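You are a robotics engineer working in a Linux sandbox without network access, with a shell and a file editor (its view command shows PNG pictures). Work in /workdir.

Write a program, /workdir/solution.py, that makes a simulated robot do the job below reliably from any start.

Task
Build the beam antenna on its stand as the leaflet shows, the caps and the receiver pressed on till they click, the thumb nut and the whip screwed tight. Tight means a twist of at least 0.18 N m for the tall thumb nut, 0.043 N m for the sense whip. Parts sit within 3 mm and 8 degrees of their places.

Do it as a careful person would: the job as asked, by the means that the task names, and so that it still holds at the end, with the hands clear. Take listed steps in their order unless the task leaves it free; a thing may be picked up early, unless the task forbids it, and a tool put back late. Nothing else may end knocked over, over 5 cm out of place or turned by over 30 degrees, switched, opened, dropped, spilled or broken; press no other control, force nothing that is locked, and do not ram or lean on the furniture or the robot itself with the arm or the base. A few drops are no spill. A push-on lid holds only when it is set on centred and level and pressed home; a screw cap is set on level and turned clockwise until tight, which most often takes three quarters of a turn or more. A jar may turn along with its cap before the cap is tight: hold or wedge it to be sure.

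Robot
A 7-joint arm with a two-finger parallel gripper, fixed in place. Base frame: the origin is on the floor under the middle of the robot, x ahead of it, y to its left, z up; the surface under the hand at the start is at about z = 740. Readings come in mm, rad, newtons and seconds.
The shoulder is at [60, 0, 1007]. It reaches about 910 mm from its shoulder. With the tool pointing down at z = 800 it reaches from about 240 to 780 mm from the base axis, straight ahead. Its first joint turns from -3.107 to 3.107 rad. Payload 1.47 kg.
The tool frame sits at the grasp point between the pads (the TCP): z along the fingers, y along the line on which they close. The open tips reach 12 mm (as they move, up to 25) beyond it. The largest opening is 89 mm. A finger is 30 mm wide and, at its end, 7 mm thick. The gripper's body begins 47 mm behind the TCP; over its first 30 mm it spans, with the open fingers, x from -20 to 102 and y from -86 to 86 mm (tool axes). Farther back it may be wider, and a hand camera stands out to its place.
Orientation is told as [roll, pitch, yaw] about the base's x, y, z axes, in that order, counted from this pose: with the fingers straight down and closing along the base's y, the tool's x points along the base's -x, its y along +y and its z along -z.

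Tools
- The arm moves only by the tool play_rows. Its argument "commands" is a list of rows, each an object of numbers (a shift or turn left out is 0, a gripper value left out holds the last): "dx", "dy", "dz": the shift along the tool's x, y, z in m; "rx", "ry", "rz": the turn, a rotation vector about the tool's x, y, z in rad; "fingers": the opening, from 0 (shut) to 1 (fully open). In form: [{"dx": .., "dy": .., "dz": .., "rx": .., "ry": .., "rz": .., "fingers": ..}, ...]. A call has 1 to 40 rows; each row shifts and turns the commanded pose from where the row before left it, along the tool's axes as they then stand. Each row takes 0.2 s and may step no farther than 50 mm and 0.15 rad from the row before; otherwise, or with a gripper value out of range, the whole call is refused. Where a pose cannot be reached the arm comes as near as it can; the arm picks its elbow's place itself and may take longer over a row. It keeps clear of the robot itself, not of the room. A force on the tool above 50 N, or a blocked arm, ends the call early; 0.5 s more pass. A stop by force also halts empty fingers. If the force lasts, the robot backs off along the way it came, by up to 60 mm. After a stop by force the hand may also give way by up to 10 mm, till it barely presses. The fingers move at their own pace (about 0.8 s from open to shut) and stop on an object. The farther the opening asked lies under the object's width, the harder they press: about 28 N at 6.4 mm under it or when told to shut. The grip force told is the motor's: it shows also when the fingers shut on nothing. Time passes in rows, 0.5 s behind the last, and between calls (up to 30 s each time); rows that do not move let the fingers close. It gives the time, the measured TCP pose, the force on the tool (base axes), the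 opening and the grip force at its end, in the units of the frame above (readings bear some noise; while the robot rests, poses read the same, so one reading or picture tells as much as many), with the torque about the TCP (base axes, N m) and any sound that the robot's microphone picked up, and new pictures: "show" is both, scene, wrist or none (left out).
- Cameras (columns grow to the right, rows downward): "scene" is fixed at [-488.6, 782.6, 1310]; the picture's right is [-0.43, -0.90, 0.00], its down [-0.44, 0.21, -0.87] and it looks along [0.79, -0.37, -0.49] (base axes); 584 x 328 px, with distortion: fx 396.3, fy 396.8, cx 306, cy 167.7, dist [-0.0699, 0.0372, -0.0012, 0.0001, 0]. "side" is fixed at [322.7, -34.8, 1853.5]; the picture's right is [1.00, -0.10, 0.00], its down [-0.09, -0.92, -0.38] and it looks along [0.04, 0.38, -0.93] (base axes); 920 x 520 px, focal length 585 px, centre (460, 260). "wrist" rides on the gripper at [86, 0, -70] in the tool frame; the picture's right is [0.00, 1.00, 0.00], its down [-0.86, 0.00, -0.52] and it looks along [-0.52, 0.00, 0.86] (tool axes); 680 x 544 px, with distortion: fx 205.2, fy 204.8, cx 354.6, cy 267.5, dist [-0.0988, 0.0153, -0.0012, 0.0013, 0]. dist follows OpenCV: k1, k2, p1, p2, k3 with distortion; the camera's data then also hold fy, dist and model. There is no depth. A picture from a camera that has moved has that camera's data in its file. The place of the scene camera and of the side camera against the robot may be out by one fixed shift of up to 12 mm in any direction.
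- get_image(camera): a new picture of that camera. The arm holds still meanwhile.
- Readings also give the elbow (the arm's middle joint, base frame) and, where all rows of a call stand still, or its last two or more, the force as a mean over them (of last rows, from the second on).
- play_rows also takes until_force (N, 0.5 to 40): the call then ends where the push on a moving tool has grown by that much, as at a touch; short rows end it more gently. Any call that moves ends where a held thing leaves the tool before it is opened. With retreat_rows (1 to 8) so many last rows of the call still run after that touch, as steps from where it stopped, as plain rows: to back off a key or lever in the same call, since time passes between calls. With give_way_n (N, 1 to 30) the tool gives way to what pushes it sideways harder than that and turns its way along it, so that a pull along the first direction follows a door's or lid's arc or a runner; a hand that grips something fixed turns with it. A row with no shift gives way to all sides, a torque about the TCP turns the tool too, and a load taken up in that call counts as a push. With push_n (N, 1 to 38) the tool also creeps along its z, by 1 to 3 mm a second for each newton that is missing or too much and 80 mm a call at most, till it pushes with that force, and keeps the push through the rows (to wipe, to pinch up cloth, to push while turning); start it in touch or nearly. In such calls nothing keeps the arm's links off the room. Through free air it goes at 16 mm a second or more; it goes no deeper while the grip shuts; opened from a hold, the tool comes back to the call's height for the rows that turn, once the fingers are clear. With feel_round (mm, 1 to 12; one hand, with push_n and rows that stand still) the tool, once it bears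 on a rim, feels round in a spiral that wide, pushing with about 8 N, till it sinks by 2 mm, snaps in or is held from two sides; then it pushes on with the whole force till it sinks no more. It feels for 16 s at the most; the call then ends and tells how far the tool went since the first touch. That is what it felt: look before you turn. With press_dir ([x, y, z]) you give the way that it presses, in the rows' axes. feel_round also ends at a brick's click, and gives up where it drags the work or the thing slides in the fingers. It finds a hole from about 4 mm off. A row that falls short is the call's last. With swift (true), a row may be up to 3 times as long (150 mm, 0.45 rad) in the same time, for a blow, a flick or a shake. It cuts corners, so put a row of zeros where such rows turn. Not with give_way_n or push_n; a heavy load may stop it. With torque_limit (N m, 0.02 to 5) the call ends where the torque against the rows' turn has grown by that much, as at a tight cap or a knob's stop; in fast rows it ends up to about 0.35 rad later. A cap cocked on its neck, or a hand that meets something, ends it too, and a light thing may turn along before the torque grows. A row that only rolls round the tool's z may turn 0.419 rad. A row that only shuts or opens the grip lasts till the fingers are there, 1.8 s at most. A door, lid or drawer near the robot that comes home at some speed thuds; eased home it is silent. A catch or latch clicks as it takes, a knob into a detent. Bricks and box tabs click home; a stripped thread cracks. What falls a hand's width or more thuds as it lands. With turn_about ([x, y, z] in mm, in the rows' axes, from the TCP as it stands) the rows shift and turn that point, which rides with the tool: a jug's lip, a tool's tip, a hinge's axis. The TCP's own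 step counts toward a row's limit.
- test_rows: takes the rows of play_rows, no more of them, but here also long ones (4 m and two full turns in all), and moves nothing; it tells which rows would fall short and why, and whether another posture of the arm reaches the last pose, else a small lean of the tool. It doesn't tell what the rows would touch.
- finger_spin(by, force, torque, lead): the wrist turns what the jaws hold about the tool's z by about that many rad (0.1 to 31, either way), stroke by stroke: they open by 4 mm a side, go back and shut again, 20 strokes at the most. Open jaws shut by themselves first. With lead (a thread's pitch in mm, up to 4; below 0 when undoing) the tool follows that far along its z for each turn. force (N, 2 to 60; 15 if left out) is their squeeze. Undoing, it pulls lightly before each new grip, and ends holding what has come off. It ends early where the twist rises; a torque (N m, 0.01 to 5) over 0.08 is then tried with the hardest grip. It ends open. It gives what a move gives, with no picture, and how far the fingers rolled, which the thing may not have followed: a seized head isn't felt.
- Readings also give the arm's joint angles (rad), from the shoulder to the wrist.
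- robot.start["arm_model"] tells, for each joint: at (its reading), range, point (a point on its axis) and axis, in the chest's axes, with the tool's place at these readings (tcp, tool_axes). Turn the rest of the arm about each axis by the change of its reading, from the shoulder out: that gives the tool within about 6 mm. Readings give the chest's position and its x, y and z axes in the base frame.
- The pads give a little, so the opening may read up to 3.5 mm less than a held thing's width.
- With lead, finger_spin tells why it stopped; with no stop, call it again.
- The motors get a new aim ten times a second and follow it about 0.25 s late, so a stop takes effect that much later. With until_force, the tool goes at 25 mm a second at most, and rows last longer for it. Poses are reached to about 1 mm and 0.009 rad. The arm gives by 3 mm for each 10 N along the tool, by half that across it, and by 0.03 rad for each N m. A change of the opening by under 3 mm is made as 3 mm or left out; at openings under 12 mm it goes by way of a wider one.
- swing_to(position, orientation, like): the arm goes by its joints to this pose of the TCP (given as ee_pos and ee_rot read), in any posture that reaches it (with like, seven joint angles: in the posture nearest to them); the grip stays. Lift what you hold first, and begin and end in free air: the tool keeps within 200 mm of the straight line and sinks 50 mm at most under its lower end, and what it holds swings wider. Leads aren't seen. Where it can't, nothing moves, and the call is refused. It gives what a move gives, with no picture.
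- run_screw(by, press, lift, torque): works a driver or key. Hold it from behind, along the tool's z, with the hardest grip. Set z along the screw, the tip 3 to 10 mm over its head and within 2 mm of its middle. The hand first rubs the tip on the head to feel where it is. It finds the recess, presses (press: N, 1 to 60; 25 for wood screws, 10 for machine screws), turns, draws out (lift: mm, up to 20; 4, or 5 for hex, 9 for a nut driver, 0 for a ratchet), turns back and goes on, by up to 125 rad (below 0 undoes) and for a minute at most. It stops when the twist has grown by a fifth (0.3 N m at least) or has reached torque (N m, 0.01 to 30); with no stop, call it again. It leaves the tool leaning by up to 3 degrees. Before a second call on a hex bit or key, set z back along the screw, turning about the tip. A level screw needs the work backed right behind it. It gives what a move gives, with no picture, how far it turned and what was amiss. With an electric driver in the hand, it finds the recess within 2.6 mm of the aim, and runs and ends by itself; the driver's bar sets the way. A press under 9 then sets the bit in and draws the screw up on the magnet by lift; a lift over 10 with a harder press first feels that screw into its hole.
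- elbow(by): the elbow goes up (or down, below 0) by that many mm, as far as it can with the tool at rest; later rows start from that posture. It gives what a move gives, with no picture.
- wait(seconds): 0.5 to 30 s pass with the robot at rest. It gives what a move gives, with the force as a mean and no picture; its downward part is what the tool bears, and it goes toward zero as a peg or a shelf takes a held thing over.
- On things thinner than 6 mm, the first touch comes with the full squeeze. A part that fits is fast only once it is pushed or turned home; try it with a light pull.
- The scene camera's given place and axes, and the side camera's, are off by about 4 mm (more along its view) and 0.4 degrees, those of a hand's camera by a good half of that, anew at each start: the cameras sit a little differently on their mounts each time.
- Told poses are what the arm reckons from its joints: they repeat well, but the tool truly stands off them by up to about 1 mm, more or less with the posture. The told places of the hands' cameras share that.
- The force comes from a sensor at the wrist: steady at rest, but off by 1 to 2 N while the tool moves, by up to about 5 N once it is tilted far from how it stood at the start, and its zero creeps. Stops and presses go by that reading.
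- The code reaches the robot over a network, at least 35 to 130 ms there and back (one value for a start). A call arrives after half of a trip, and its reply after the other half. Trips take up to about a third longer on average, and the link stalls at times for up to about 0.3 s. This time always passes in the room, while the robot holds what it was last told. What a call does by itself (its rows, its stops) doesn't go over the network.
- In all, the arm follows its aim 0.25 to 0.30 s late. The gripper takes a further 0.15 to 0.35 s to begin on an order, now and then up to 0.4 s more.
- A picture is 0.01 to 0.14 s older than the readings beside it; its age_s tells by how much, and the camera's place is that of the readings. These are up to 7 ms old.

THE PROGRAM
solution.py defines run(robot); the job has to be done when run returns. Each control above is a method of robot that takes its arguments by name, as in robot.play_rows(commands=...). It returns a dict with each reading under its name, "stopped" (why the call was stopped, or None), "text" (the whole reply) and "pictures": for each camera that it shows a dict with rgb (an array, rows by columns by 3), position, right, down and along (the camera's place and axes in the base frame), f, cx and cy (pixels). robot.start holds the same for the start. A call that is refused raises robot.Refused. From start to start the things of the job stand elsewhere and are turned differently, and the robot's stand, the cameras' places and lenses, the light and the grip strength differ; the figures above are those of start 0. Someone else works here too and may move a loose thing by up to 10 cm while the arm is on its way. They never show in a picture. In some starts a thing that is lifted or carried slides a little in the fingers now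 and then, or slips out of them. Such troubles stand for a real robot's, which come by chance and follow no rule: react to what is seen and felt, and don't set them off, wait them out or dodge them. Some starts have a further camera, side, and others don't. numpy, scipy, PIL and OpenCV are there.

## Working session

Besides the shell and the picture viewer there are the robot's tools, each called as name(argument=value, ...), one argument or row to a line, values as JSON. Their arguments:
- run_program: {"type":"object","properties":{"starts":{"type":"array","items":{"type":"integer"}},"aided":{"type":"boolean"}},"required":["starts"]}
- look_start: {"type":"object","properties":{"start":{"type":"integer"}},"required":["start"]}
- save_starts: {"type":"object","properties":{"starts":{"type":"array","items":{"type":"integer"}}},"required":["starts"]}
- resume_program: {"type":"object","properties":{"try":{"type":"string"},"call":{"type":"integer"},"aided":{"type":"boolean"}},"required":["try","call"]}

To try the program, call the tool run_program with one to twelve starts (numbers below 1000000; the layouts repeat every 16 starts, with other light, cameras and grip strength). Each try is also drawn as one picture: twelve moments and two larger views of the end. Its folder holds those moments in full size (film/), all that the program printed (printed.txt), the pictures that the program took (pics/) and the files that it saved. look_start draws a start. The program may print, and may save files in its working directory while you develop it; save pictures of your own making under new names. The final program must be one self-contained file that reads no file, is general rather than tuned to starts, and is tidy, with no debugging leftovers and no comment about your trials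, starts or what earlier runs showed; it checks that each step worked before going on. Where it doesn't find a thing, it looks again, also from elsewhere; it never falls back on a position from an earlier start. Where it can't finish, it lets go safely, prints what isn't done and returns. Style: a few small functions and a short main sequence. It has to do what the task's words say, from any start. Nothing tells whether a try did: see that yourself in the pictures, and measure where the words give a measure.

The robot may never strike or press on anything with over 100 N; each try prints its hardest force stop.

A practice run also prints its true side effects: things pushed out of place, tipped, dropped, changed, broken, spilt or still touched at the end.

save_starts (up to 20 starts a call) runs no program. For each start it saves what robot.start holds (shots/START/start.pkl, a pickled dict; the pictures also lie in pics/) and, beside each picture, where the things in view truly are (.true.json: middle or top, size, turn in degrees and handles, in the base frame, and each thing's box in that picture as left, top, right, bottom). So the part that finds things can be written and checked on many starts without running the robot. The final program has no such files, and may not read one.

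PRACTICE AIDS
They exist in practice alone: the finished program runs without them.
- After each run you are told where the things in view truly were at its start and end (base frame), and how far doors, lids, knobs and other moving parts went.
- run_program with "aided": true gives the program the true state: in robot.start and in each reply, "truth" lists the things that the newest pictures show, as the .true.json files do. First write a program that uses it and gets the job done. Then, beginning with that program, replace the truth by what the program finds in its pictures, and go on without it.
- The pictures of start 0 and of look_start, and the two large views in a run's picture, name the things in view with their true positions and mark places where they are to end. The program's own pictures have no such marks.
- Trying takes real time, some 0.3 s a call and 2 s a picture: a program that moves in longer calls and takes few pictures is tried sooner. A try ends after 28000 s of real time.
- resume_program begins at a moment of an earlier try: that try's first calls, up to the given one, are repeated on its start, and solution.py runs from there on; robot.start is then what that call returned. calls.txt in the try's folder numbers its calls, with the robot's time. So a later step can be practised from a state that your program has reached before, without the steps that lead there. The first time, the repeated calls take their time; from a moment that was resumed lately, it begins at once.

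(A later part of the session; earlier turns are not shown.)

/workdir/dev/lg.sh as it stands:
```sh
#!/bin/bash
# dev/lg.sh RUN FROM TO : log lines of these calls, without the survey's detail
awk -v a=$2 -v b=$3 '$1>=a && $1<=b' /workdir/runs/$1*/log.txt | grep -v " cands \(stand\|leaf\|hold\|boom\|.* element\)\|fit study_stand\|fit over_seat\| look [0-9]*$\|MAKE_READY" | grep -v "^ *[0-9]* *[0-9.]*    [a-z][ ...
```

```bash
cd /workdir; cat src/3_vision*
```

```text
# ---------------------------------------------------------------- seeing

SEEN = 0.25                                 # the least match that counts as seeing a thing
VIVID = 2.5 * np.eye(3) - 0.5               # brings out hues, which shadows leave alone
LOOSE = (20, 20, 0.3, 0.003, 0.003, 1)      # how unsure the place and turn of a thing on the table are


class Camera:
    """What all pictures share: how far the camera sits off its told place, and the table's colour."""

    def __init__(self):
        self.offset, self.table = np.zeros(6), None

    def balance(self, views):
        """Takes the commonest colour in the middle of the arm's reach for the table's."""
        cells = grid((0, 0), 650, 10, TABLE).reshape(-1, 3)
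        cells = cells[(abs(norm(cells[:, :2], axis=1) - 530) < 120) & (abs(bearing(cells.T) - 20) < 40)]
        pixels = [(view, view.project(cells)) for view in views]
        self.table = np.median(np.vstack([view.colours(uv[uv[:, 0] > 0, None])[:, 0] for view, uv in pixels
                                          if uv.max() > 0]), axis=0)
        for view in views:
            view.balance()


class View:
    """A picture of the wrist camera."""

    def __init__(self, camera, reply):
        picture = reply['pictures']['wrist']
        self.camera, self.lens = camera, np.array(picture['dist'])
        axes = Rotation.from_matrix(np.c_[picture['right'], picture['down'], picture['along']]).as_matrix()
        self.told = pose(picture['position'], axes)
        self.focal, self.middle = np.array([picture['f'], picture['fy']]), np.array([picture['cx'], picture['cy']])
        self.opening = reply['opening']
        pad = 0.25 if self.opening > 60 else UNKNOWN            # the pads mirror things near them
        colours = [pad] * 2 + [0.25] * 4 + [UNKNOWN] * 3
        solids = [Solid(b - 1.8 * Z, colour) for b, colour in zip(hand_boxes(self.opening), colours)]
        self.hand = Thing(Kind('hand', solids), tool_pose(reply))
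        self.image = picture['rgb'].astype(np.float32)
        if camera.table is not None:
            self.balance()

    def balance(self):
        """Turns the colours into multiples of the table's, whatever the exposure."""
        self.image /= self.camera.table
        small = cv2.resize(self.image, None, fx=1 / 8, fy=1 / 8, interpolation=cv2.INTER_AREA)
        gain = small.mean(2)
        plain = (np.ptp(small, axis=2) < 0.04 * gain) & (abs(gain - 1) < 0.3)
        self.image /= np.median(gain[plain]) if plain.mean() > 0.05 else 1

    @property
    def T(self):
        return self.told @ pose(self.camera.offset[:3], Rotation.from_rotvec(self.camera.offset[3:]).as_matrix())

    def project(self, points):
        """Pixel places of points; those out of sight come out at -1."""
        c = apply(inv(self.T), points)
        x, y = (c[:, :2] / np.maximum(c[:, 2:], 1e-3)).T
        r, (k1, k2, p1, p2, k3) = x * x + y * y, self.lens
        g = 1 + r * (k1 + r * (k2 + r * k3))
        uv = np.c_[x * g + 2 * p1 * x * y + p2 * (r + 2 * x * x), y * g + p1 * (r + 2 * y * y) + 2 * p2 * x * y]
        uv = uv * self.focal + self.middle
        seen = (r < 3.6) & (uv > 6).all(1) & (uv < np.array(self.image.shape[1::-1]) * [1, 0.78] - 6).all(1)
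        return np.where(seen[:, None], uv, -1)

    def colours(self, uv):
        uv = uv.astype(np.float32)
        return cv2.remap(self.image, uv[..., 0], uv[..., 1], cv2.INTER_CUBIC)

    def trace(self, points, things):
        """The colour expected in the direction of each point, and how far behind the point it lies."""
        eye = self.T[:3, 3]
        distance = norm(points - eye, axis=1)
        rays = (points - eye) / distance[:, None]
        depth, colour = cast([*things, self.hand], eye, rays)
        hits = apply(inv(self.hand.T), eye + depth[:, None] * rays)
        shaded_by_fingers = (abs(hits) < (16, self.opening / 2 + 0.5, 30)).all(1)
        colour[shaded_by_fingers] *= min(self.opening / 48, 1)
        return colour, depth - distance


def edge_points(thing, view):
    """Points every few pixels along the edges of a thing that face the view: places, directions and weights."""
    eye = apply(inv(thing.T), view.T[:3, 3])
    edges, faces = np.vstack([s.edges for s in thing.solids]), np.vstack([s.faces for s in thing.solids])
    facing = np.einsum('ijk,ik->ij', faces, eye - edges[:, 0]) > 0
    sharp = (faces[:, 0] * faces[:, 1]).sum(1) < 0.8
    edges = edges[(facing[:, 0] != facing[:, 1]) | (facing[:, 0] & sharp)]
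    along, sight = edges[:, 1] - edges[:, 0], edges.mean(1) - eye
    length = norm(np.cross(along, sight), axis=1) / (sight ** 2).sum(1) * view.focal[0] / 2.5
    counts = np.clip(length.round(), 1, 80).astype(int)
    share, i = np.concatenate([(np.arange(n) + 0.5) / n for n in counts]), np.repeat(np.arange(len(edges)), counts)
    return apply(thing.T, edges[i, 0] + share[:, None] * along[i]), along[i] @ thing.T[:3, :3].T, (length / counts)[i]


class Outline:
    """The edge points of a thing that a view should show, with the colours on their two sides."""

    def __init__(self, thing, view, others, focus=None):
        points, along, weight = edge_points(thing, view)
        sight = points - view.T[:3, 3]
        across = np.cross(sight, along)
        across *= (norm(sight, axis=1) / view.focal[0] / (norm(across, axis=1) + 1e-9))[:, None]
        keep = (view.project(points + 2 * across)[:, 0] > 0) & (view.project(points - 2 * across)[:, 0] > 0)
        keep &= (weight > 0.05) & (focus is None or norm(points - focus, axis=1) < 90)
        points, along, across, weight = points[keep], along[keep], across[keep], weight[keep]
        colours, behind = view.trace(np.vstack([points, points - across, points + across]), [thing, *others])
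        shade = 1 - 0.35 * np.exp(-abs(behind) / 50) * (colours == 1).all(1)
        sides = (colours * shade[:, None]).reshape(3, -1, 3)[1:] @ VIVID
        keep = (behind[:len(points)] > -0.5) & (norm(sides[1] - sides[0], axis=1) > 0.15)
        self.view, self.points, self.sides, self.weight = view, points[keep], sides[:, keep], weight[keep]
        self.outward = np.round(np.clip(np.diff(behind.reshape(3, -1)[1:, keep], axis=0)[0] / 6, -1, 1))
        self.uv = view.project(self.points)
        slopes = np.dstack([view.project(self.points + 0.01 * axis) - self.uv for axis in (X, Y, Z)]) / 0.01
        normal = np.einsum('ijk,ik->ij', slopes, along[keep])[:, ::-1] * [1, -1]
        side = np.sign(np.einsum('ij,ijk,ik->i', normal, slopes, across[keep]))
        self.normal = normal / (norm(normal, axis=1) * side)[:, None]
        self.slope = np.einsum('ij,ijk->ik', self.normal, slopes)

    def profiles(self, steps):
        return self.view.colours(self.uv[:, None] + np.asarray(steps)[:, None] * self.normal[:, None]) @ VIVID

    def misses(self, reach):
        """How many pixels off each point the real edge lies, and how much that finding is worth."""
        steps = np.arange(-reach - 1.5, reach + 1.6, 0.5)
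        change = self.sides[1] - self.sides[0]
        level = np.einsum('ijk,ik->ij', self.profiles(steps), change / norm(change, axis=1)[:, None])
        rise, steps = level[:, 4:] - level[:, :-4], steps[2:-2]
        k = (rise * (1 - 0.4 * (steps / (reach + 0.5)) ** 2))[:, 1:-1].argmax(1) + 1
        a, b, c = (rise[np.arange(len(k)), k + j] for j in (-1, 0, 1))
        miss = steps[k] + 0.25 * np.clip((a - c) / np.minimum(a - 2 * b + c, -1e-6), -2, 2)
        clearness = np.clip(b / 0.3, 0, 1) * (b > 0.12 * norm(change, axis=1))
        return miss, self.weight * clearness / (1 + (4 * miss / reach) ** 2)

    def agreement(self):
        """How well the colours beside each point match those expected, from about 0 to 1."""
        real = self.profiles((-1.3, 1.3)).swapaxes(0, 1)
        a, b = real[1] - real[0], self.sides[1] - self.sides[0]
        alike = np.exp(-((real.mean(0) - self.sides.mean(0)) ** 2).sum(1) / 0.5)
        return alike * 2 * (a * b).sum(1) / (a * a + b * b).sum(1)


def outlines(thing, views, others, focus=None):
    others = [other for other in others if other is not thing]
    found = [Outline(thing, view, others, focus) for view in views]
    return [outline for outline in found if len(outline.points) > 4]


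def best_views(thing, views, others):
    """The few views that show the most of a thing."""
    shown = sorted(outlines(thing, views, others), key=lambda outline: -outline.weight.sum())
    return [outline.view for outline in shown[:3] if outline.weight.sum() > 0.5 * shown[0].weight.sum()]


def equations(outline, centre, reach):
    """Normal equations for a small motion of the thing about centre, and for one of the camera on its mount.

    They allow for the thing being a little larger or smaller than its model, and for blur swelling its outline.
    """
    miss, weight = outline.misses(reach)
    eye, g = outline.view.T, outline.slope
    spread = outline.points - outline.points.mean(0)
    J = np.c_[g, np.cross(outline.points - centre, g),
              -g @ eye[:3, :3], -np.cross(outline.points - eye[:3, 3], g) @ eye[:3, :3],
              miss, 0.3 * (spread * g).sum(1) / spread.std(), 0.5 * outline.outward]
    H = J.T @ (J * weight[:, None]) / 0.5
    H = H[:13, :13] - H[:13, 13:] @ inv(H[13:, 13:] + np.eye(2)) @ H[13:, :13]
    return H[:12, :12], H[:12, 12]


def nudge(thing, step, centre):
    spin = step[3:] - thing.kind.round * (step[3:] @ thing.T[:3, 2]) * thing.T[:3, 2]
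    thing.T = pose(centre + step[:3], Rotation.from_rotvec(spin).as_matrix()) @ pose(-centre) @ thing.T


def match(thing, views, others, focus=None):
    """How well the views show the thing where it is thought to be, from about 0 to 1."""
    shown = outlines(thing, views, others, focus)
    return sum(o.agreement() @ o.weight for o in shown) / (sum(o.weight.sum() for o in shown) + 2)


def fit(thing, views, others, doubt=LOOSE, axes=np.eye(3), reaches=(6, 3, 2, 2), focus=None):
    """Moves the thing till its edges lie on those in the views; doubt is told along the given axes."""
    frame = np.kron(np.eye(2), axes)
    prior, moved = frame @ np.diag(np.array(doubt) ** -2.0) @ frame.T, np.zeros(6)
    for reach in reaches:
        centre = thing.middle() if focus is None else focus
        H, g = prior, -prior @ moved
        for outline in outlines(thing, views, others, focus):
            a, b = equations(outline, centre, reach)
            H, g = H + a[:6, :6], g + b[:6]
        step = np.linalg.solve(H, g)
        nudge(thing, step, centre)
        moved += step
    return match(thing, views, others, focus)


def search(thing, views, others):
    """Fits a thing on the table from several starts around its pose, as its shadow may catch a single fit."""
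    best = fit(thing, views, others, reaches=(10, 6, 3, 2))
    for angle, spin in zip(range(0, 1620, 135), (0, 0.25, -0.25) * 4):
        if best < 0.65:
            trial = Thing(thing.kind, thing.T)
            nudge(trial, np.r_[5 * turn(Z, angle)[:3, 0], spin * min(25 / thing.radius, 1) * Z], thing.middle())
            rating = fit(trial, views, others, reaches=(10, 6, 3, 2))
            if rating > best:
                best, thing.T = rating, trial.T
    return best


def support(thing, views, others):
    """Like match, but summed up: each edge that the views bear out adds to it, and each other one takes from it."""
    return sum((o.agreement() - SEEN) @ o.weight for o in outlines(thing, views, others))


def settle(part, views, others, margin=0):
    """Turns a part that has the same outline both ways round, if its marks in the views speak for that."""
    if part.kind.twin is not None:
        twin, others = Thing(part.kind, part.T @ part.kind.twin), [other for other in others if other is not part]
        if support(twin, views, others) > support(part, views, others) + margin:
            part.T = twin.T


def grain(views, T):
    """How clearly the views show lines along the x axis of a pose, close around its origin."""
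    cells = apply(T, grid((0, 0), 22, 0.5, 0))
    patches = [view.colours(view.project(cells.reshape(-1, 3)).reshape(*cells.shape[:2], 2)) for view in views]
    return (np.diff(np.median(np.mean(patches, axis=3), axis=2)) ** 2).sum()


def calibrate(views, things=(), reaches=(3, 2, 2, 2)):
    """Finds how the camera sits on its mount: from the fingers, and from things that several views show."""
    camera, n = views[0].camera, 6 * len(things)
    prior = np.r_[np.tile(LOOSE, len(things)), 4, 4, 4, 0.004, 0.004, 0.004] ** -2.0
    moved = np.r_[np.zeros(n), camera.offset]
    for reach in reaches:
        H, g = np.diag(prior), -prior * moved
        for view in views:
            a, b = equations(Outline(view.hand, view, []), view.hand.T[:3, 3], reach)
            H[n:, n:] += a[6:, 6:] / len(views)
            g[n:] += b[6:] / len(views)
        for k, thing in enumerate(things):
            i = np.r_[6 * k:6 * k + 6, n:n + 6]
            for outline in outlines(thing, [view for view in views if apart(view.T, thing.T) < 500], things):
                a, b = equations(outline, thing.T[:3, 3], reach)
                H[np.ix_(i, i)] += a
                g[i] += b
        step = np.linalg.solve(H, g)
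        moved += step
        camera.offset = moved[n:].copy()
        for k, thing in enumerate(things):
            nudge(thing, step[6 * k:6 * k + 6], thing.T[:3, 3].copy())


def likeness(picture, colour):
    """How like a colour each pixel is, from 0 to 1."""
    grey, hue = picture.mean(-1), colour - colour.mean()
    tint = picture - grey[..., None]
    if norm(hue) < 0.1:
        return np.clip(1.5 * (grey - 1) / (colour.mean() - 1) - 0.4, 0, 1) * np.exp(-(norm(tint, axis=-1) / 0.2) ** 2)
    share = tint @ hue / norm(hue)
    return np.clip(1.5 * share / norm(hue), 0, 1) * np.exp(40 * (share / (norm(tint, axis=-1) + 1e-6) - 1))


def tinted(views, colour, place, known):
    """The points in the space around a place that show a colour in most views, where no known thing accounts for it."""
    points = np.vstack([grid(place, 330, 3, TABLE + z).reshape(-1, 3) for z in range(3, 130, 3)])
    hits, misses = np.zeros((2, len(points)), int)
    for view in views:
        u, v = view.project(points).round().astype(int).T
        like = (likeness(view.image, colour)[v, u] > 0.3) & (u > 0)
        expected = view.trace(points[like], known)[0]
        hits[like] += (likeness(expected, colour) < 0.02) & (expected.min(1) < 1.2)
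        misses += ~like & (u > 0)
        keep = misses <= len(views) / 3
        points, hits, misses = points[keep], hits[keep], misses[keep]
    return points[hits > 2 * misses + 2]


def fullest_line(points, length):
    """The middle and direction of the straight stretch of about a given length that holds the most of the points."""
    lines = [(norm(np.cross(points - a, b - a), axis=1) < 10 * norm(b - a))
             & (norm(points - (a + b) / 2, axis=1) < 0.8 * length)
             for a, b in combinations(points[::len(points) // 30 + 1], 2)]
    points = points[max(lines, key=np.sum)]
    along, middle = cv2.fitLine(np.float32(points), cv2.DIST_L2, 0, 0, 0).reshape(2, 3)
    return middle + along * np.percentile((points - middle) @ along, (1, 99)).mean(), along


def propped(kind, views, place, known):
    """A long part fitted in space around a place, however it lies on or leans against other things."""
    size, centre = np.ptp(Thing(kind, None).corners, axis=0), kind.solids[0].centre
    points = tinted(views, kind.solids[0].colour, place, known) if size.max() > 100 else []
    if len(points) < 50:
        return []
    (middle, line), axis = fullest_line(points, size.max()), np.eye(3)[size.argmax()]
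    frames = [Rotation.align_vectors([way, Z], [axis, Z], [1e3, 1])[0].as_matrix()
              for way in (line, -line)[:kind.turns]]
    parts = [Thing(kind, pose(middle + slide * line, axes) @ turn(axis, roll) @ pose(-centre)) for axes in frames
             for roll in range(-30, 180 * kind.turns - 30, 30) for slide in np.linspace(-1, 1, 7) * size.max() / 8]
    parts = [part for part in parts if apply(part.T, part.corners)[:, 2].min() > TABLE - 12]
    views = best_views(Thing(kind, pose(middle, frames[0])), views, known)
    for part in parts:
        fit(part, views, known, (10, 10, 10, 0.3, 0.3, 0.3), reaches=(10, 6, 3, 2))
    return sorted(parts, key=lambda part: -support(part, views, known))[:1]


def template(thing, radius):
    """A thing's main colour from above, and a kernel that rewards it where it should be and faults it just around."""
    height, colours = from_above([thing], grid((0, 0), radius + 15, 3, TABLE))
    low, shown = height < TABLE + 65, sorted(colours[height > TABLE], key=sum)
    main = shown[int(0.55 * len(shown))]
    body = np.uint8(low & (likeness(colours, main) > 0.5))
    gap = cv2.distanceTransform(1 - body, cv2.DIST_L2, 3)
    rim = low & (gap > np.where(height > TABLE, 0, 1.5)) & (gap < 4.5)
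    return main, np.float32(body / body.sum() - rim / rim.sum())


class Map:
    """The views put together into one picture of the table from above, with the known things left out."""

    def __init__(self, views, centre, half, known):
        self.views, self.known, self.cells = views, list(known), grid(centre, half, 3, TABLE + 11)
        points, size, total, weights = self.cells.reshape(-1, 3), self.cells.shape[:2], 1e-3, 1e-3
        for view in views:
            uv, expected = view.project(points), np.ones(points.shape)
            seen = uv[:, 0] > 0
            expected[seen], behind = view.trace(points[seen], known)
            seen[seen] = behind > 0
            colours, expected = view.colours(uv.reshape(*size, 2)), expected.reshape(*size, 3)
            colours[(expected != 1).any(2) & (norm(colours - expected, axis=2) < 0.25)] = 1
            inside = np.clip(cv2.distanceTransform(np.uint8(seen.reshape(size)), cv2.DIST_L2, 3) / 8, 0, 1) ** 4
            weight = (inside * (400 / norm(self.cells - view.T[:3, 3], axis=2)) ** 5)[..., None]
            total, weights = total + weight * colours, weights + weight
        self.picture = total / weights
        bare = (np.ptp(self.picture, axis=2) < 0.06) & (abs(self.picture.mean(2) - 1) < 0.2) & (weights[..., 0] > 0.01)
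        self.on_table = cv2.blur(np.float32(bare), (61, 61)) > 0.2
        self.well_inside = self.cells[cv2.erode(np.uint8(bare), np.ones((31, 31))) > 0]

    def guesses(self, kind, rest, count):
        """The likeliest places for a kind in one way of lying, each with its poses that look alike from above."""
        corners = apply(rest, Thing(kind, rest).corners)
        low = corners[corners[:, 2] < 65, :2]
        centred, radius = shift(*-(low.min(0) + low.max(0)) / 2, TABLE) @ rest, norm(np.ptp(low, axis=0)) / 2
        angles = np.linspace(0, 180, int(radius / 2.5) + 1, endpoint=False)
        colours, kernels = zip(*[template(Thing(kind, turn(Z, a) @ centred), radius) for a in angles])
        like = likeness(self.picture, colours[0]).astype(np.float32)
        scores = [cv2.filter2D(like, -1, kernel) for kernel in kernels]
        angle, score = angles[np.argmax(scores, axis=0)], np.max(scores, axis=0) * self.on_table
        for _ in range(count):
            v, u = np.unravel_index(score.argmax(), score.shape)
            if score[v, u] > 0.15:
                ground = from_above(self.known, self.cells[None, None, v, u])[0].item() - TABLE
                place = shift(*self.cells[v, u, :2], ground if ground < 17 else 0)
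                yield score[v, u], [place @ turn(Z, angle[v, u] + 360 * k / kind.turns) @ shift(slide) @ centred
                                    for k in range(kind.turns) for slide in kind.slides]
            cv2.circle(score, (int(u), int(v)), int(np.clip(radius / 4, 6, 15)), 0, -1)

    def candidates(self, kind, ways, count):
        """Things of a kind fitted at the likeliest places, each with a rating. From afar a cap is taken to stand."""
        for way, rest in enumerate(ways):
            for score, poses in self.guesses(kind, rest, count):
                things = [Thing(kind, T) for T in poses]
                views = best_views(things[0], self.views, self.known)
                matches = [fit(thing, views, self.known, reaches=(10, 6, 3, 2)) for thing in things]
                rating = max(matches) * min(score / 0.5, 1) * (0.65 if kind is CAP and way else 1)
                yield rating, things[np.argmax(matches)]

    def find(self, kinds):
        """One thing for each entry of the list, as far as the views bear them out."""
        rated = [entry for kind in dict.fromkeys(kinds)
                 for entry in self.candidates(kind, kind.rests, kinds.count(kind) + 2)]
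        wanted, found = list(kinds), []
        for rating, thing in sorted(rated, key=lambda entry: -entry[0]):
            if rating > SEEN and thing.kind in wanted and not thing.lies_in(self.known + found):
                settle(thing, best_views(thing, self.views, self.known), self.known)
                wanted.remove(thing.kind)
                found.append(thing)
        return found
```

```bash
cd /workdir; dev/lg.sh 046_start94 455 600 | cut -c1-210; cat dev/see.py; cat dev/dbglib.py
```

```text
455 . play_ n1 [524.3 -4.2 900.1] y0.1 t0.1 F [-0.2  0.1  0.2] o 24.1 0.0
456 . play_ n1 o30 [524.3 -4.2 900.1] y0.1 t0.1 F [-0.3  0.1  0.3] o 29.9 0.1
457 . swing [598.2 288.3 900.4] y0.0 t0.2 F [-0.2  0.2  0.3] o 29.9 0.0 [ 0.47  0.53  0.03  1.51 -0.02  1.1   0.5 ]
458 . play_ n3 [598.6 290.0 812.6] y0.0 t0.2 F [-0.3 -0.1  0.4] o 29.9 0.0
458 LOCATE cap[598.0 290.0 740.0] y-0.0 t0.0
459 . play_ n1 look [598.6 289.9 812.7] y0.0 t0.2 F [ 0.  -0.1  0.3] o 29.9 0.0
459 search cap 0.72 [599.2 290.3 740.0] y-0.0 t0.0 moved [1.21 0.29 0.  ]
460 . play_ n1 [599.9 290.4 812.7] y0.0 t0.2 F [-0.1 -0.1  0.1] o 29.9 0.1
461 . play_ n9 F4 [599.2 290.2 766.9] y0.0 t0.3 F [-0.1 -0.1  0.4] o 29.9 0.2
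462 . play_ n1 o0 [599.3 290.2 766.9] y0.0 t0.3 F [-0.1  0.1  0.3] o 15.9 27.8
462 plan width 16 grip [0.1 -0.0 26.9] y-0.0 t0.0 target [522.9 83.7 820.1] y-0.1 t0.1
462 INSERT
462 CARRY
463 . play_ n5 [598.9 289.6 901.3] y0.0 t0.3 F [-0.4  0.  -0.1] o 15.7 16.3
464 . swing [586.9 216.6 907.3] y0.0 t0.3 F [-0.5  0.2  0.3] o 0.0 21.9 [ 0.38  0.38  0.02  1.71 -0.    1.04  0.39]
465 . swing [560.4 146.9 907.5] y0.0 t0.0 F [-0.3  0.1  0.1] o 0.0 22.1 [ 0.3   0.23 -0.02  1.93  0.01  0.98  0.28]
466 . swing [522.8 84.3 901.7] y0.0 t0.0 F [-0.4  0.2  0.2] o 0.0 22.0 [ 0.24  0.08 -0.06  2.15  0.01  0.92  0.18]
467 . play_ n2 [523.4 83.5 867.1] y0.0 t0.0 F [-0.2  0.1  0.3] o 0.0 22.2
468 . play_ n1 look [523.4 83.6 867.1] y0.0 t0.0 F [-0.2  0.3  0.3] o 0.0 22.3
468 fit carry cap 0.00 [523.3 83.6 840.2] y0.0 t0.0 moved [0. 0. 0.] turned 0.0 
468 SETBACK the cap does not sit right in the fingers
468 LET_GO
468 RELEASE
469 . play_ n1 o24 [523.4 83.6 867.1] y0.0 t0.0 F [-0.2  0.1  0.3] o 24.1 0.1
470 . play_ n2 [523.1 83.6 911.9] y0.0 t0.0 F [-0.2  0.2  0.2] o 24.1 0.1
470 SURVEY
470 LOOK_ROUND
471 . play_ n1 o89 [523.4 83.6 912.1] y0.0 t0.0 F [-0.2  0.1  0.2] o 88.4 0.0
472 . swing [470.0 -247.3 963.5] y-36.2 t10.1 F [-0.4  0.  -0.1] o 88.4 0.2 [-0.43 -0.09 -0.11  2.2  -0.    0.85  0.09]
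473 . swing [207.4 -457.2 1015.6] y-72.0 t20.0 F [-0.8  0.5  0.1] o 88.4 0.1 [-1.24 -0.23 -0.02  2.26 -0.01  0.76  0.  ]
474 . play_ n1 look [208.5 -456.5 1015.1] y-71.9 t19.9 F [-0.7  0.  -0.1] o 88.4 0.0
475 . swing [442.5 -289.3 1015.4] y-37.0 t20.0 F [-0.5 -0.2 -0.2] o 88.4 0.1 [-0.63 -0.24 -0.02  2.27 -0.    0.76  0.  ]
476 . play_ n1 look [443.8 -288.9 1015.2] y-37.0 t20.0 F [-0.4 -0.1 -0.2] o 88.4 0.1
477 . swing [539.5 -15.2 1014.5] y-1.9 t20.0 F [-0.9 -0.1  0. ] o 88.4 0.1 [-0.04 -0.24  0.01  2.27 -0.    0.76  0.01]
478 . play_ n1 look [539.6 -16.9 1014.8] y-1.8 t19.9 F [-0.2 -0.3  0.1] o 88.4 0.0
479 . swing [461.8 261.7 1015.4] y32.9 t20.2 F [0.  0.  0.3] o 88.4 0.2 [ 0.58 -0.24 -0.01  2.27 -0.    0.76  0.01]
480 . play_ n1 look [462.9 261.6 1015.4] y32.8 t20.2 F [ 0.  -0.1  0.4] o 88.4 0.1
481 . swing [240.5 444.6 1015.0] y67.9 t20.1 F [0.2 0.  0.4] o 88.4 0.1 [ 1.15 -0.24  0.04  2.27  0.02  0.76 -0.02]
482 . play_ n1 look [240.4 444.7 1015.0] y67.9 t20.1 F [0.1 0.  0.4] o 88.4 0.0
482 LOOK_CLOSELY
483 . swing [503.4 80.0 890.2] y89.2 t0.2 F [-0.3  0.   0.3] o 88.4 0.1 [ 0.32  0.04 -0.14  2.23  0.01  0.87 -1.39]
484 . play_ n1 look [503.3 80.6 890.2] y89.2 t0.2 F [-0.3  0.2  0.2] o 88.4 0.3
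485 . swing [503.5 80.3 890.2] y8.8 t0.2 F [-0.4  0.3  0.1] o 88.4 0.1 [ 0.33  0.04 -0.15  2.24  0.01  0.87  0.02]
486 . play_ n1 look [503.5 80.3 890.2] y8.9 t0.2 F [-0.2  0.3  0.1] o 88.4 0.1
487 . swing [503.6 80.3 890.2] y-71.0 t0.2 F [-0.2  0.3  0.2] o 88.4 0.1 [ 0.34  0.03 -0.16  2.24  0.01  0.87  1.42]
488 . play_ n1 look [503.6 80.3 890.2] y-70.9 t0.2 F [0.  0.2 0.3] o 88.4 0.1
488 REVIEW
488 fit refit holder 0.64 [550.8 418.5 738.9] y-71.7 t0.3 moved [-0.24  1.29 -0.09] turned 0.2 
488 fit refit whip 0.87 [428.7 436.7 739.8] y60.0 t0.0 moved [-0.13  0.35 -0.1 ] turned 0.0 
488 fit refit cap 0.83 [379.9 370.8 739.4] y-180.0 t0.0 moved [ 0.4   0.32 -0.07] turned 0.0 
488 fit refit cap 0.83 [349.0 451.9 739.4] y90.0 t0.0 moved [ 0.78  0.22 -0.14] turned 0.0 
488 fit refit receiver 0.65 [459.8 356.3 755.7] y-60.3 t90.0 moved [-0.21  0.29 -0.3 ] turned 0.3 
488 fit refit stand 0.64 [522.9 39.9 740.1] y-90.1 t0.1 moved [0.27 0.01 0.16] turned 0.1 
488 cands cap 0.68:[390.2 102.3 739.8] y-90.0 t0.0 0.39:[396.7 106.6 748.0] y-60.7 t90.0 0.03:[204.0 -137.3 740.0] y180.0 t0.0
488 STUDY cap[390.2 102.3 739.8] y-90.0 t0.0
488 LOOK_CLOSELY
489 . swing [436.2 95.0 896.3] y12.1 t0.9 F [-0.1 -0.2  0.1] o 88.4 0.0 [ 0.32 -0.18 -0.07  2.45  0.    0.87  0.03]
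490 . swing [370.5 97.4 890.2] y94.8 t0.2 F [ 0.   0.2 -0.1] o 88.4 0.0 [ 0.31 -0.39 -0.01  2.66 -0.01  0.87 -1.35]
491 . play_ n1 look [370.7 97.4 890.3] y94.7 t0.1 F [-0.2  0.1  0.1] o 88.4 0.1
492 . swing [370.7 97.4 890.1] y14.6 t0.1 F [-0.4  0.3  0.1] o 88.4 0.1 [ 0.28 -0.39  0.02  2.66  0.01  0.87  0.04]
493 . play_ n1 look [370.7 97.4 890.1] y14.7 t0.1 F [-0.2  0.2  0.2] o 88.4 0.0
494 . swing [370.6 97.1 890.1] y-65.3 t0.1 F [-0.2  0.3  0.2] o 88.4 0.0 [ 0.27 -0.39  0.04  2.66  0.02  0.87  1.43]
495 . play_ n1 look [370.6 97.1 890.1] y-65.3 t0.1 F [-0.2  0.1  0. ] o 88.4 0.0
495 cands cap 0.56:[389.6 102.6 739.9] y180.0 t0.0 0.49:[396.1 106.6 748.0] y-61.3 t90.0
495 propped cap
495 search cap 0.65 [389.4 102.6 739.0] y-90.0 t0.0 moved [-0.75  0.31 -0.85]
495 search cap 0.65 [389.4 102.7 738.9] y-180.0 t0.0 moved [-0.22  0.09 -0.97]
495 search cap 0.75 [396.1 106.6 748.0] y-61.0 t90.0 moved [-0.02  0.03 -0.02]
495 LAY_OUT
495 RESTAGE cap[396.1 106.6 748.0] y-61.0 t90.0
495 GRASP cap[396.1 106.6 748.0] y-61.0 t90.0
496 . play_ n1 o30 [370.6 97.1 890.1] y-65.3 t0.1 F [-0.2  0.1 -0.1] o 29.6 0.1
497 . play_ n1 [370.6 97.0 899.8] y-65.3 t0.0 F [-0.2  0.1 -0.1] o 29.6 0.0
498 . swing [385.2 101.3 901.5] y29.1 t7.4 F [-0.2  0.1  0.3] o 29.6 0.1 [ 0.3  -0.45 -0.01  2.71  0.03  0.76 -0.24]
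499 . play_ n3 [385.4 100.3 814.6] y29.0 t7.3 F [-0.1  0.3  0.3] o 29.6 0.1
499 LOCATE cap[396.1 106.6 748.0] y-61.0 t90.0
500 . play_ n1 look [385.2 100.8 814.9] y29.0 t7.4 F [-0.3  0.2  0.1] o 29.6 0.0
500 search cap 0.72 [396.5 106.4 748.0] y-61.0 t90.0 moved [ 0.37 -0.17 -0.  ]
501 . play_ n1 [385.3 100.8 814.9] y29.0 t7.4 F [-0.3  0.1  0.1] o 29.6 0.1
502 . play_ n9 F4 [385.7 100.9 769.2] y29.0 t7.4 F [-0.3  0.3  0.4] o 29.6 0.0
503 . play_ n1 o0 [385.7 100.9 769.2] y29.0 t7.4 F [-0.4  0.2  0.3] o 15.7 27.8
503 plan width 16 grip [-0.0 21.2 12.1] y90.0 t82.5 target [462.0 -218.0 748.0] y-90.0 t90.0
503 CARRY
504 . play_ n5 [385.4 100.7 904.2] y29.0 t7.4 F [-0.4  0.5  0.1] o 15.7 27.6
505 . swing [417.8 49.8 907.4] y23.4 t7.3 F [-0.5  0.   0.5] o 15.7 27.9 [ 0.13 -0.38 -0.01  2.63  0.04  0.76 -0.31]
506 . swing [442.8 -9.2 909.2] y17.6 t7.3 F [-0.2  0.2 -0.1] o 15.7 27.9 [-0.03 -0.3  -0.01  2.56  0.05  0.76 -0.38]
507 . swing [456.6 -75.2 910.1] y11.5 t7.4 F [0.  0.1 0.2] o 15.7 27.7 [-0.19 -0.23 -0.02  2.49  0.07  0.76 -0.46]
508 . swing [459.5 -145.7 908.1] y5.8 t7.4 F [0.  0.1 0.2] o 15.7 28.4 [-0.35 -0.15 -0.02  2.41  0.08  0.76 -0.53]
509 . swing [450.6 -216.9 904.1] y-0.1 t7.8 F [-0.2  0.3  0.1] o 15.7 27.9 [-0.42 -0.07 -0.11  2.35  0.09  0.75 -0.59]
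510 . play_ n5 [450.2 -218.3 781.3] y-0.1 t7.8 F [-0.4  0.2  0.4] o 15.7 28.0
511 . play_ n1 look [450.3 -218.1 781.5] y-0.1 t7.8 F [-0.3  0.1  0.1] o 15.7 27.7
511 fit carry cap 0.01 [462.0 -218.2 761.1] y-90.1 t90.3 moved [-0.51 -0.1   0.74] turned 0.0 
512 . play_ n8 F3 [450.6 -218.2 768.6] y-0.1 t7.7 F [-0.1  0.1  0.6] o 15.7 27.8 stopped in row 8: the force on the tool changed by as much as was aske
512 RELEASE
513 . play_ n1 o30 [450.6 -218.2 768.5] y-0.1 t7.7 F [-0.2  0.2  0.2] o 29.6 0.1
514 . play_ n2 [450.1 -218.3 812.9] y-0.1 t7.8 F [-0.4  0.1 -0.3] o 29.6 0.2
514 RESTAGE cap[462.0 -218.0 748.0] y-90.0 t90.0
514 GRASP cap[462.0 -218.0 748.0] y-90.0 t90.0
515 . play_ n3 [449.9 -218.5 900.4] y-0.1 t7.5 F [-0.2  0.  -0.1] o 29.6 0.0
516 . play_ n1 o30 [450.2 -218.5 900.7] y-0.1 t7.5 F [-0.3  0.2 -0.1] o 29.6 0.0
517 . swing [466.9 -187.7 905.7] y1.7 t35.0 F [-0.3 -0.2  0.5] o 29.6 0.0 [-0.48 -0.14 -0.1   2.5   0.93  0.63 -1.41]
518 . swing [442.9 -218.1 902.5] y-0.1 t52.5 F [-0.4 -0.1  0.5] o 29.6 0.1 [-0.62 -0.21 -0.01  2.66  1.78  0.5  -2.24]
519 . play_ n3 [442.7 -218.3 815.9] y-0.1 t52.5 F [-0.4 -0.3  0.6] o 29.6 0.0
519 LOCATE cap[462.0 -218.0 748.0] y-90.0 t90.0
520 . play_ n1 look [442.8 -218.0 816.1] y-0.1 t52.5 F [-0.6 -0.3  0.7] o 29.6 0.2
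520 search cap 0.67 [463.8 -218.2 748.0] y-89.8 t90.0 moved [ 1.82 -0.2   0.  ]
521 . play_ n1 [445.3 -218.0 816.2] y-0.1 t52.5 F [-0.5 -0.3  0.5] o 29.6 0.0
522 . play_ n9 F4 [444.7 -218.5 771.5] y-0.1 t52.5 F [-0.3 -0.1  0.5] o 29.6 0.0
523 . play_ n1 o0 [444.5 -218.3 770.4] y-0.1 t52.5 F [-0.4 -0.3  0.6] o 15.7 28.1
523 plan width 16 grip [0.0 22.4 19.3] y90.0 t37.5 target [462.0 -218.0 740.0] y180.0 t0.0
523 CARRY
524 . play_ n5 [444.2 -217.7 905.1] y-0.1 t52.4 F [-0.4 -0.1  0.3] o 15.7 27.9
525 . swing [521.1 -206.8 940.8] y-36.9 t53.4 F [ 0.  -0.1  0.6] o 15.7 27.9 [-0.6  -0.01 -0.08  2.34  1.32  0.83 -1.25]
526 . swing [522.5 -202.4 931.5] y-47.5 t45.8 F [0.5 0.1 0.8] o 15.7 28.0 [-0.71  0.2  -0.01  2.04  0.9   1.17 -0.3 ]
527 . swing [462.5 -240.9 904.2] y-90.0 t37.6 F [0.3 0.3 1.1] o 15.7 27.6 [-0.78  0.41  0.01  1.73  0.46  1.5   0.65]
528 . play_ n5 [462.2 -240.4 781.6] y-89.9 t37.6 F [0.3 0.4 0.6] o 15.7 28.1
529 . play_ n1 look [462.5 -240.5 782.2] y-89.9 t37.6 F [0.1 0.2 0.8] o 15.7 28.2
529 fit carry cap 0.54 [462.6 -218.3 763.6] y180.0 t0.3 moved [ 0.03 -0.25  0.67] turned 0.1 
530 . play_ n8 F3 [462.3 -240.6 769.0] y-89.9 t37.6 F [0.6 0.2 1.3] o 15.7 28.3 stopped in row 8: the force on the tool changed by as much as was aske
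530 RELEASE
531 . play_ n1 o30 [462.3 -240.6 768.9] y-89.9 t37.6 F [0.5 0.3 0.6] o 29.6 0.1
532 . play_ n2 [462.4 -240.7 814.2] y-89.9 t37.5 F [0.8 0.2 0.6] o 29.6 0.1
532 MOUNT_NEXT cap
532 GRASP cap[462.0 -218.0 740.0] y180.0 t0.0
533 . play_ n3 [462.4 -240.8 904.2] y-89.9 t37.4 F [0.3 0.3 0.6] o 29.6 0.1
534 . play_ n1 o30 [462.4 -240.5 904.0] y-89.9 t37.6 F [0.4 0.4 0.7] o 29.6 0.1
535 . swing [462.7 -218.3 900.2] y-75.2 t0.2 F [-0.2  0.3  0.1] o 29.6 0.0 [-0.51  0.04  0.01  2.2   0.    0.9   0.81]
536 . play_ n3 [462.7 -218.2 812.6] y-75.2 t0.2 F [-0.2  0.2  0.5] o 29.6 0.1
536 LOCATE cap[462.0 -218.0 740.0] y180.0 t0.0
537 . play_ n1 look [462.5 -218.2 812.8] y-75.2 t0.2 F [-0.2  0.2  0.2] o 29.6 0.1
537 search cap 0.73 [459.2 -215.3 740.0] y-180.0 t0.0 moved [-2.77  2.72 -0.  ]
538 . play_ n1 [459.6 -215.1 812.8] y-75.2 t0.2 F [0.  0.2 0. ] o 29.6 0.0
539 . play_ n9 F4 [459.9 -215.1 767.5] y-75.2 t0.2 F [-0.2  0.3  0.1] o 29.6 0.0
540 . play_ n1 o0 [460.0 -215.1 767.6] y-75.2 t0.2 F [-0.1  0.2  0.2] o 15.9 28.3
540 plan width 16 grip [-0.0 0.0 27.6] y105.0 t0.0 target [523.0 83.8 820.2] y-105.1 t0.1
540 INSERT
540 CARRY
541 . play_ n5 [459.7 -215.1 903.0] y-75.2 t0.2 F [-0.2  0.6 -0.3] o 15.9 27.9
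542 . swing [494.4 -147.2 902.7] y-56.4 t0.2 F [-0.2  0.1 -0.1] o 15.9 28.2 [-0.4   0.04  0.07  2.19  0.    0.91  0.66]
543 . swing [516.4 -72.3 902.9] y-37.7 t0.2 F [-0.2  0.  -0.1] o 15.9 27.8 [-0.31  0.05  0.15  2.17 -0.01  0.92  0.5 ]
544 . swing [526.4 4.9 902.4] y-18.9 t0.2 F [-0.2  0.3  0.1] o 15.9 27.7 [ 0.03  0.07 -0.02  2.16  0.    0.92  0.34]
545 . swing [523.0 83.0 903.2] y-0.3 t0.2 F [-0.2  0.2  0.2] o 15.9 28.6 [ 0.11  0.08  0.07  2.14 -0.    0.92  0.18]
546 . play_ n2 [522.9 82.8 867.7] y-0.3 t0.2 F [0.  0.1 0.1] o 15.9 28.3
547 . play_ n1 look [523.0 82.8 867.6] y-0.3 t0.2 F [ 0.   0.2 -0.1] o 15.9 28.4
547 fit carry cap 0.55 [521.8 82.6 844.0] y-105.3 t0.2 moved [-1.13 -0.27  3.96] turned 0.0 
547 fit insert stand 0.58 [522.5 39.7 740.1] y-90.1 t0.1 moved [-0.42 -0.2   0.12] turned 0.1 
548 . play_ n1 [523.8 83.2 854.0] y-0.3 t0.2 F [0.  0.1 0.1] o 15.9 27.5
549 . play_ n6 F4 [523.9 84.1 844.9] y-0.3 t0.1 F [-1.3  0.1  3.2] o 15.9 27.8
549 PRESS
550 . play_ n1 [523.9 84.1 844.9] y-0.3 t0.1 F [-1.9  0.   4.6] o 15.9 27.5
551 . play_ n1 [523.9 84.1 844.8] y-0.3 t0.1 F [-3.  -0.4  6.6] o 15.9 28.1
552 . play_ n1 [523.9 84.1 844.8] y-0.3 t0.1 F [-3.  -0.3  6.5] o 15.9 28.0
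553 . play_ n1 [523.8 84.1 844.8] y-0.3 t0.3 F [-2.3  0.3  7.5] o 15.9 27.9
554 . play_ n1 [523.8 84.1 844.8] y-0.3 t0.3 F [-3.   0.1  9.6] o 15.9 27.6
555 . play_ n1 [523.8 84.1 844.8] y-0.3 t0.3 F [-3.   0.   9.4] o 15.9 27.9
556 . play_ n1 [523.9 84.1 844.8] y-0.3 t0.3 F [-4.   0.  11.4] o 15.9 27.9
557 . play_ n1 [523.9 84.1 844.7] y-0.3 t0.3 F [-5.1 -0.3 13.4] o 15.9 28.2
558 . play_ n1 [523.8 84.1 844.7] y-0.3 t0.3 F [-2.2 -0.8 11.8] o 15.9 27.6
559 . play_ n1 [523.8 84.1 844.7] y-0.3 t0.3 F [-3.3 -1.  14.1] o 15.9 27.8
560 . play_ n1 [523.8 84.1 844.7] y-0.3 t0.3 F [-4.  -1.1 16.2] o 15.9 27.6
561 . play_ n1 [523.8 84.1 844.7] y-0.3 t0.3 F [-4.2 -1.1 15.9] o 15.9 28.1
562 . play_ n1 [523.8 84.1 844.7] y-0.3 t0.3 F [-5.1 -1.2 18.1] o 15.9 28.4
563 . play_ n1 [523.8 84.1 844.7] y-0.3 t0.3 F [-6.1 -1.5 20.1] o 15.9 27.7
564 . play_ n4 [524.4 84.1 844.9] y-0.2 t0.2 F [-4.1  0.3  5.6] o 15.9 28.0
564 RELEASE
565 . play_ n1 o24 [524.3 84.1 844.9] y-0.3 t0.2 F [-0.3  0.3  0.2] o 24.1 0.1
566 . play_ n2 [524.4 84.5 888.0] y-0.3 t0.2 F [-0.3  0.1 -0.1] o 24.1 0.0
566 INSPECT cap[522.7 83.7 820.1] y-90.1 t0.1
567 . play_ n1 look [524.5 84.5 887.6] y-0.3 t0.1 F [-0.2  0.1  0. ] o 24.1 0.1
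567 fit inspect stand 0.63 [522.7 39.5 740.0] y-90.1 t0.0 moved [ 0.15 -0.12  0.01] turned 0.0 
567 fit inspect cap 0.37 [522.8 83.7 820.4] y-90.1 t0.2 moved [0.02 0.17 0.4 ] turned 0.2 
567 MOUNT_NEXT cap
567 GRASP cap[379.9 370.8 739.4] y-180.0 t0.0
568 . play_ n1 [523.9 84.3 899.6] y-0.3 t0.2 F [-0.4  0.2  0. ] o 24.1 0.0
569 . play_ n1 o30 [523.9 84.3 899.4] y-0.3 t0.2 F [-0.2  0.2  0. ] o 29.9 0.1
570 . swing [379.7 370.3 899.9] y0.1 t0.1 F [0.  0.3 0. ] o 29.9 0.0 [ 0.82  0.14  0.04  2.07 -0.01  0.93  0.86]
571 . play_ n3 [379.8 371.2 813.3] y0.1 t0.1 F [-0.1  0.3  0.2] o 29.9 0.0
571 LOCATE cap[379.9 370.8 739.4] y-180.0 t0.0
572 . play_ n1 look [379.8 371.0 813.2] y0.1 t0.2 F [-0.1  0.3  0.1] o 29.9 0.1
572 search cap 0.67 [379.3 369.9 739.4] y180.0 t0.0 moved [-0.61 -0.87 -0.  ]
573 . play_ n1 [379.8 369.7 813.8] y0.1 t0.2 F [-0.1  0.3  0. ] o 29.9 0.1
574 . play_ n9 F4 [379.8 370.3 768.6] y0.1 t0.1 F [0.1 0.2 0.2] o 29.9 0.1
575 . play_ n1 o0 [379.7 370.2 768.7] y0.1 t0.1 F [-0.1  0.2  0.5] o 15.9 27.8
575 plan width 16 grip [-0.4 0.0 29.3] y180.0 t0.0 target [522.8 136.5 820.1] y-150.1 t0.0
575 INSERT
575 CARRY
576 . play_ n5 [379.4 370.0 904.9] y0.1 t0.1 F [-0.1 -0.5 -0.2] o 15.9 27.9
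577 . swing [428.1 319.8 904.8] y7.5 t0.3 F [-0.3  0.5  0. ] o 15.9 28.0 [0.7  0.13 0.01 2.07 0.   0.94 0.58]
578 . swing [467.9 263.8 905.0] y14.9 t0.1 F [-0.3  0.3  0. ] o 15.9 28.1 [ 0.61  0.12 -0.04  2.08  0.01  0.94  0.31]
579 . swing [499.4 202.2 905.1] y22.3 t0.1 F [-0.1  0.4  0.1] o 15.9 27.6 [ 0.52  0.12 -0.09  2.09  0.01  0.94  0.03]
580 . swing [523.2 136.7 905.0] y29.8 t0.1 F [-0.1  0.4 -0.1] o 15.9 28.4 [ 0.28  0.11  0.01  2.09 -0.    0.94 -0.23]
581 . play_ n2 [523.2 137.2 869.4] y29.8 t0.1 F [0.  0.3 0.1] o 15.9 27.7
582 . play_ n1 look [522.9 137.2 869.6] y29.8 t0.1 F [-0.1  0.3  0. ] o 15.9 28.0
582 fit carry cap 0.30 [522.5 136.4 840.7] y-150.2 t0.0 moved [ 0.03 -0.55  0.39] turned 0.2 
582 fit insert stand 0.63 [522.9 39.8 739.9] y-90.1 t0.0 moved [ 0.2   0.26 -0.07] turned 0.1 
583 . play_ n1 [524.2 137.4 859.3] y29.8 t0.1 F [-0.2  0.3  0.2] o 15.9 27.2
584 . play_ n6 F4 [523.4 137.4 850.0] y29.8 t0.1 F [-0.7  0.1  2. ] o 15.9 27.4
584 PRESS
585 . play_ n1 [523.4 137.4 850.0] y29.8 t0.1 F [-0.3  0.2  2.6] o 15.9 27.7
586 . play_ n1 [523.4 137.4 849.9] y29.8 t0.1 F [-1.  -0.2  4.5] o 15.9 28.4
587 . play_ n1 [523.4 137.3 849.9] y29.8 t0.2 F [-0.4  0.3  5.7] o 15.9 27.8
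588 . play_ n1 [523.3 137.3 849.9] y29.8 t0.2 F [-0.5  0.3  5.7] o 15.9 28.2
589 . play_ n1 [523.4 137.3 849.8] y29.8 t0.2 F [-1.3 -0.1  7.4] o 15.9 27.8
590 . play_ n1 [523.3 137.2 849.8] y29.8 t0.2 F [-0.4  0.6  8.4] o 15.9 28.0
591 . play_ n1 [523.3 137.2 849.8] y29.8 t0.2 F [-0.5  0.4  8.5] o 15.9 27.3
592 . play_ n1 [523.0 137.1 849.1] y29.8 t0.2 F [-1.   0.5  9.2] o 15.9 28.3 heard: snap
593 . play_ n2 [523.1 137.2 849.2] y29.8 t0.2 F [-0.3  0.1  3.1] o 15.9 27.8
593 RELEASE
594 . play_ n1 o24 [523.6 137.4 848.5] y29.8 t0.2 F [-0.1  0.5  0.2] o 23.5 0.0
595 . play_ n2 [523.4 137.1 893.2] y29.8 t0.0 F [-0.4  0.2 -0.1] o 23.5 0.1
595 INSPECT cap[523.1 136.8 820.0] y-90.1 t0.0
596 . play_ n1 look [523.3 137.0 893.1] y29.8 t0.2 F [-0.2  0.2 -0.1] o 23.5 0.0
596 fit inspect stand 0.61 [523.0 40.1 740.0] y-90.1 t0.0 moved [ 0.19  0.34 -0.02] turned 0.1 
596 fit inspect cap 0.44 [523.1 137.3 819.6] y-90.1 t0.2 moved [-0.05  0.13 -0.45] turned 0.2 
596 MOUNT_NEXT cap
596 GRASP cap[349.0 451.9 739.4] y90.0 t0.0
597 . play_ n1 [523.5 137.3 900.3] y29.8 t0.2 F [-0.2  0.3  0. ] o 23.5 0.0
598 . play_ n1 o30 [523.5 137.3 900.3] y29.8 t0.2 F [-0.2  0.2  0. ] o 29.6 0.1
599 . swing [348.6 452.1 899.9] y29.8 t0.2 F [-0.3  0.3 -0.1] o 29.6 0.0 [ 0.98  0.29  0.03  1.87 -0.01  0.98  0.49]
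600 . play_ n3 [349.4 452.5 813.8] y29.8 t0.1 F [-0.3  0.4 -0.2] o 29.6 0.0
600 LOCATE cap[349.0 451.9 739.4] y90.0 t0.0
# dev/see.py RUN look[:fit] ... -> raw and overlay for each fit of these looks
exec(open('/workdir/dev/dbglib.py').read())
r=Run(sys.argv[1]); ims=[]
for a in sys.argv[2:]:
    i,*k=map(int,a.split(':')); v=r.view(i); fits=r.looks[i]['fits']
    for n,T0,T,rating in ([fits[k[0]]] if k else fits):
        th=r.things(i); me=min([t for t in th if t.kind.name==n],key=lambda t:apart(t.T,T0)); me.T=T; oth=[t for t in th if t is not me]
        os_=outlines(me,[v],oth); uv=os_[0].uv if os_ else np.array([[340.,260]]); half=max(np.ptp(uv,axis=0).max()/2+15,25); at=os_[0].points[norm(uv-(uv.min(0)+uv.max(0))/2,axis=1).argmin()] if os_ else T[:3,3]
        ims+=[raw(v,at,half,380,text=f'{i} {r.looks[i]["by"]}'),over(v,[me],oth,380,half,f'{n} {rating:.2f}',at)]
tiles(ims,4)
exec(open('/workdir/dev/env.py').read())
from PIL import Image
KINDS={x.name:x for x in [ROBOT,STAND,BOOM,HOLDER,LEAFLET,*ELEMENTS,RECEIVER,CAP,NUT,WHIP]}
class Run:
    def __init__(s,name):
        s.dir=glob.glob(f'/workdir/runs/{name}*')[0]; s.d=pickle.load(open(s.dir+'/dbg.pkl','rb')); s.looks=s.d['looks']
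        s.pics=sorted([f for f in glob.glob(s.dir+'/pics/*_wrist.png') if not os.path.basename(f).startswith('000')],key=lambda f:int(os.path.basename(f).split('_')[0]))[-len(s.looks):]
    def reply(s,i):
        r=dict(s.looks[i]['reply']); r['pictures']={'wrist':dict(r['pictures']['wrist'],rgb=np.array(Image.open(s.pics[i]).convert('RGB')))}; return r
    def camera(s):
        c=Camera(); c.offset,c.table=s.d['end']['offset'].copy(),s.d['end']['table']; return c
    def view(s,i,cam=None): return View(cam or s.camera(),s.reply(i))
    def things(s,i):
        st=s.looks[i]['state']; th=[Thing(KINDS[n],T.copy()) for n,T in st['things']]
        for a in th:
            if a.kind is STAND: a.add([x.moved(seat) for k,seat in STEPS[:16-st['left']] for x in k.solids])
        return th
def raw(view,at,half,size=400,gain=0.55,text=''):
    c=view.project(np.array([at]))[0]; k=size/2/half
    M=np.array([[k,0,size/2-c[0]*k],[0,k,size/2-c[1]*k]])
    im=cv2.warpAffine((np.clip(view.image[:,:,::-1]*gain,0,1)**0.8*255).astype(np.uint8),M,(size,size),flags=cv2.INTER_CUBIC)
    cv2.putText(im,text,(4,14),0,0.45,(255,255,0),1); return im
```

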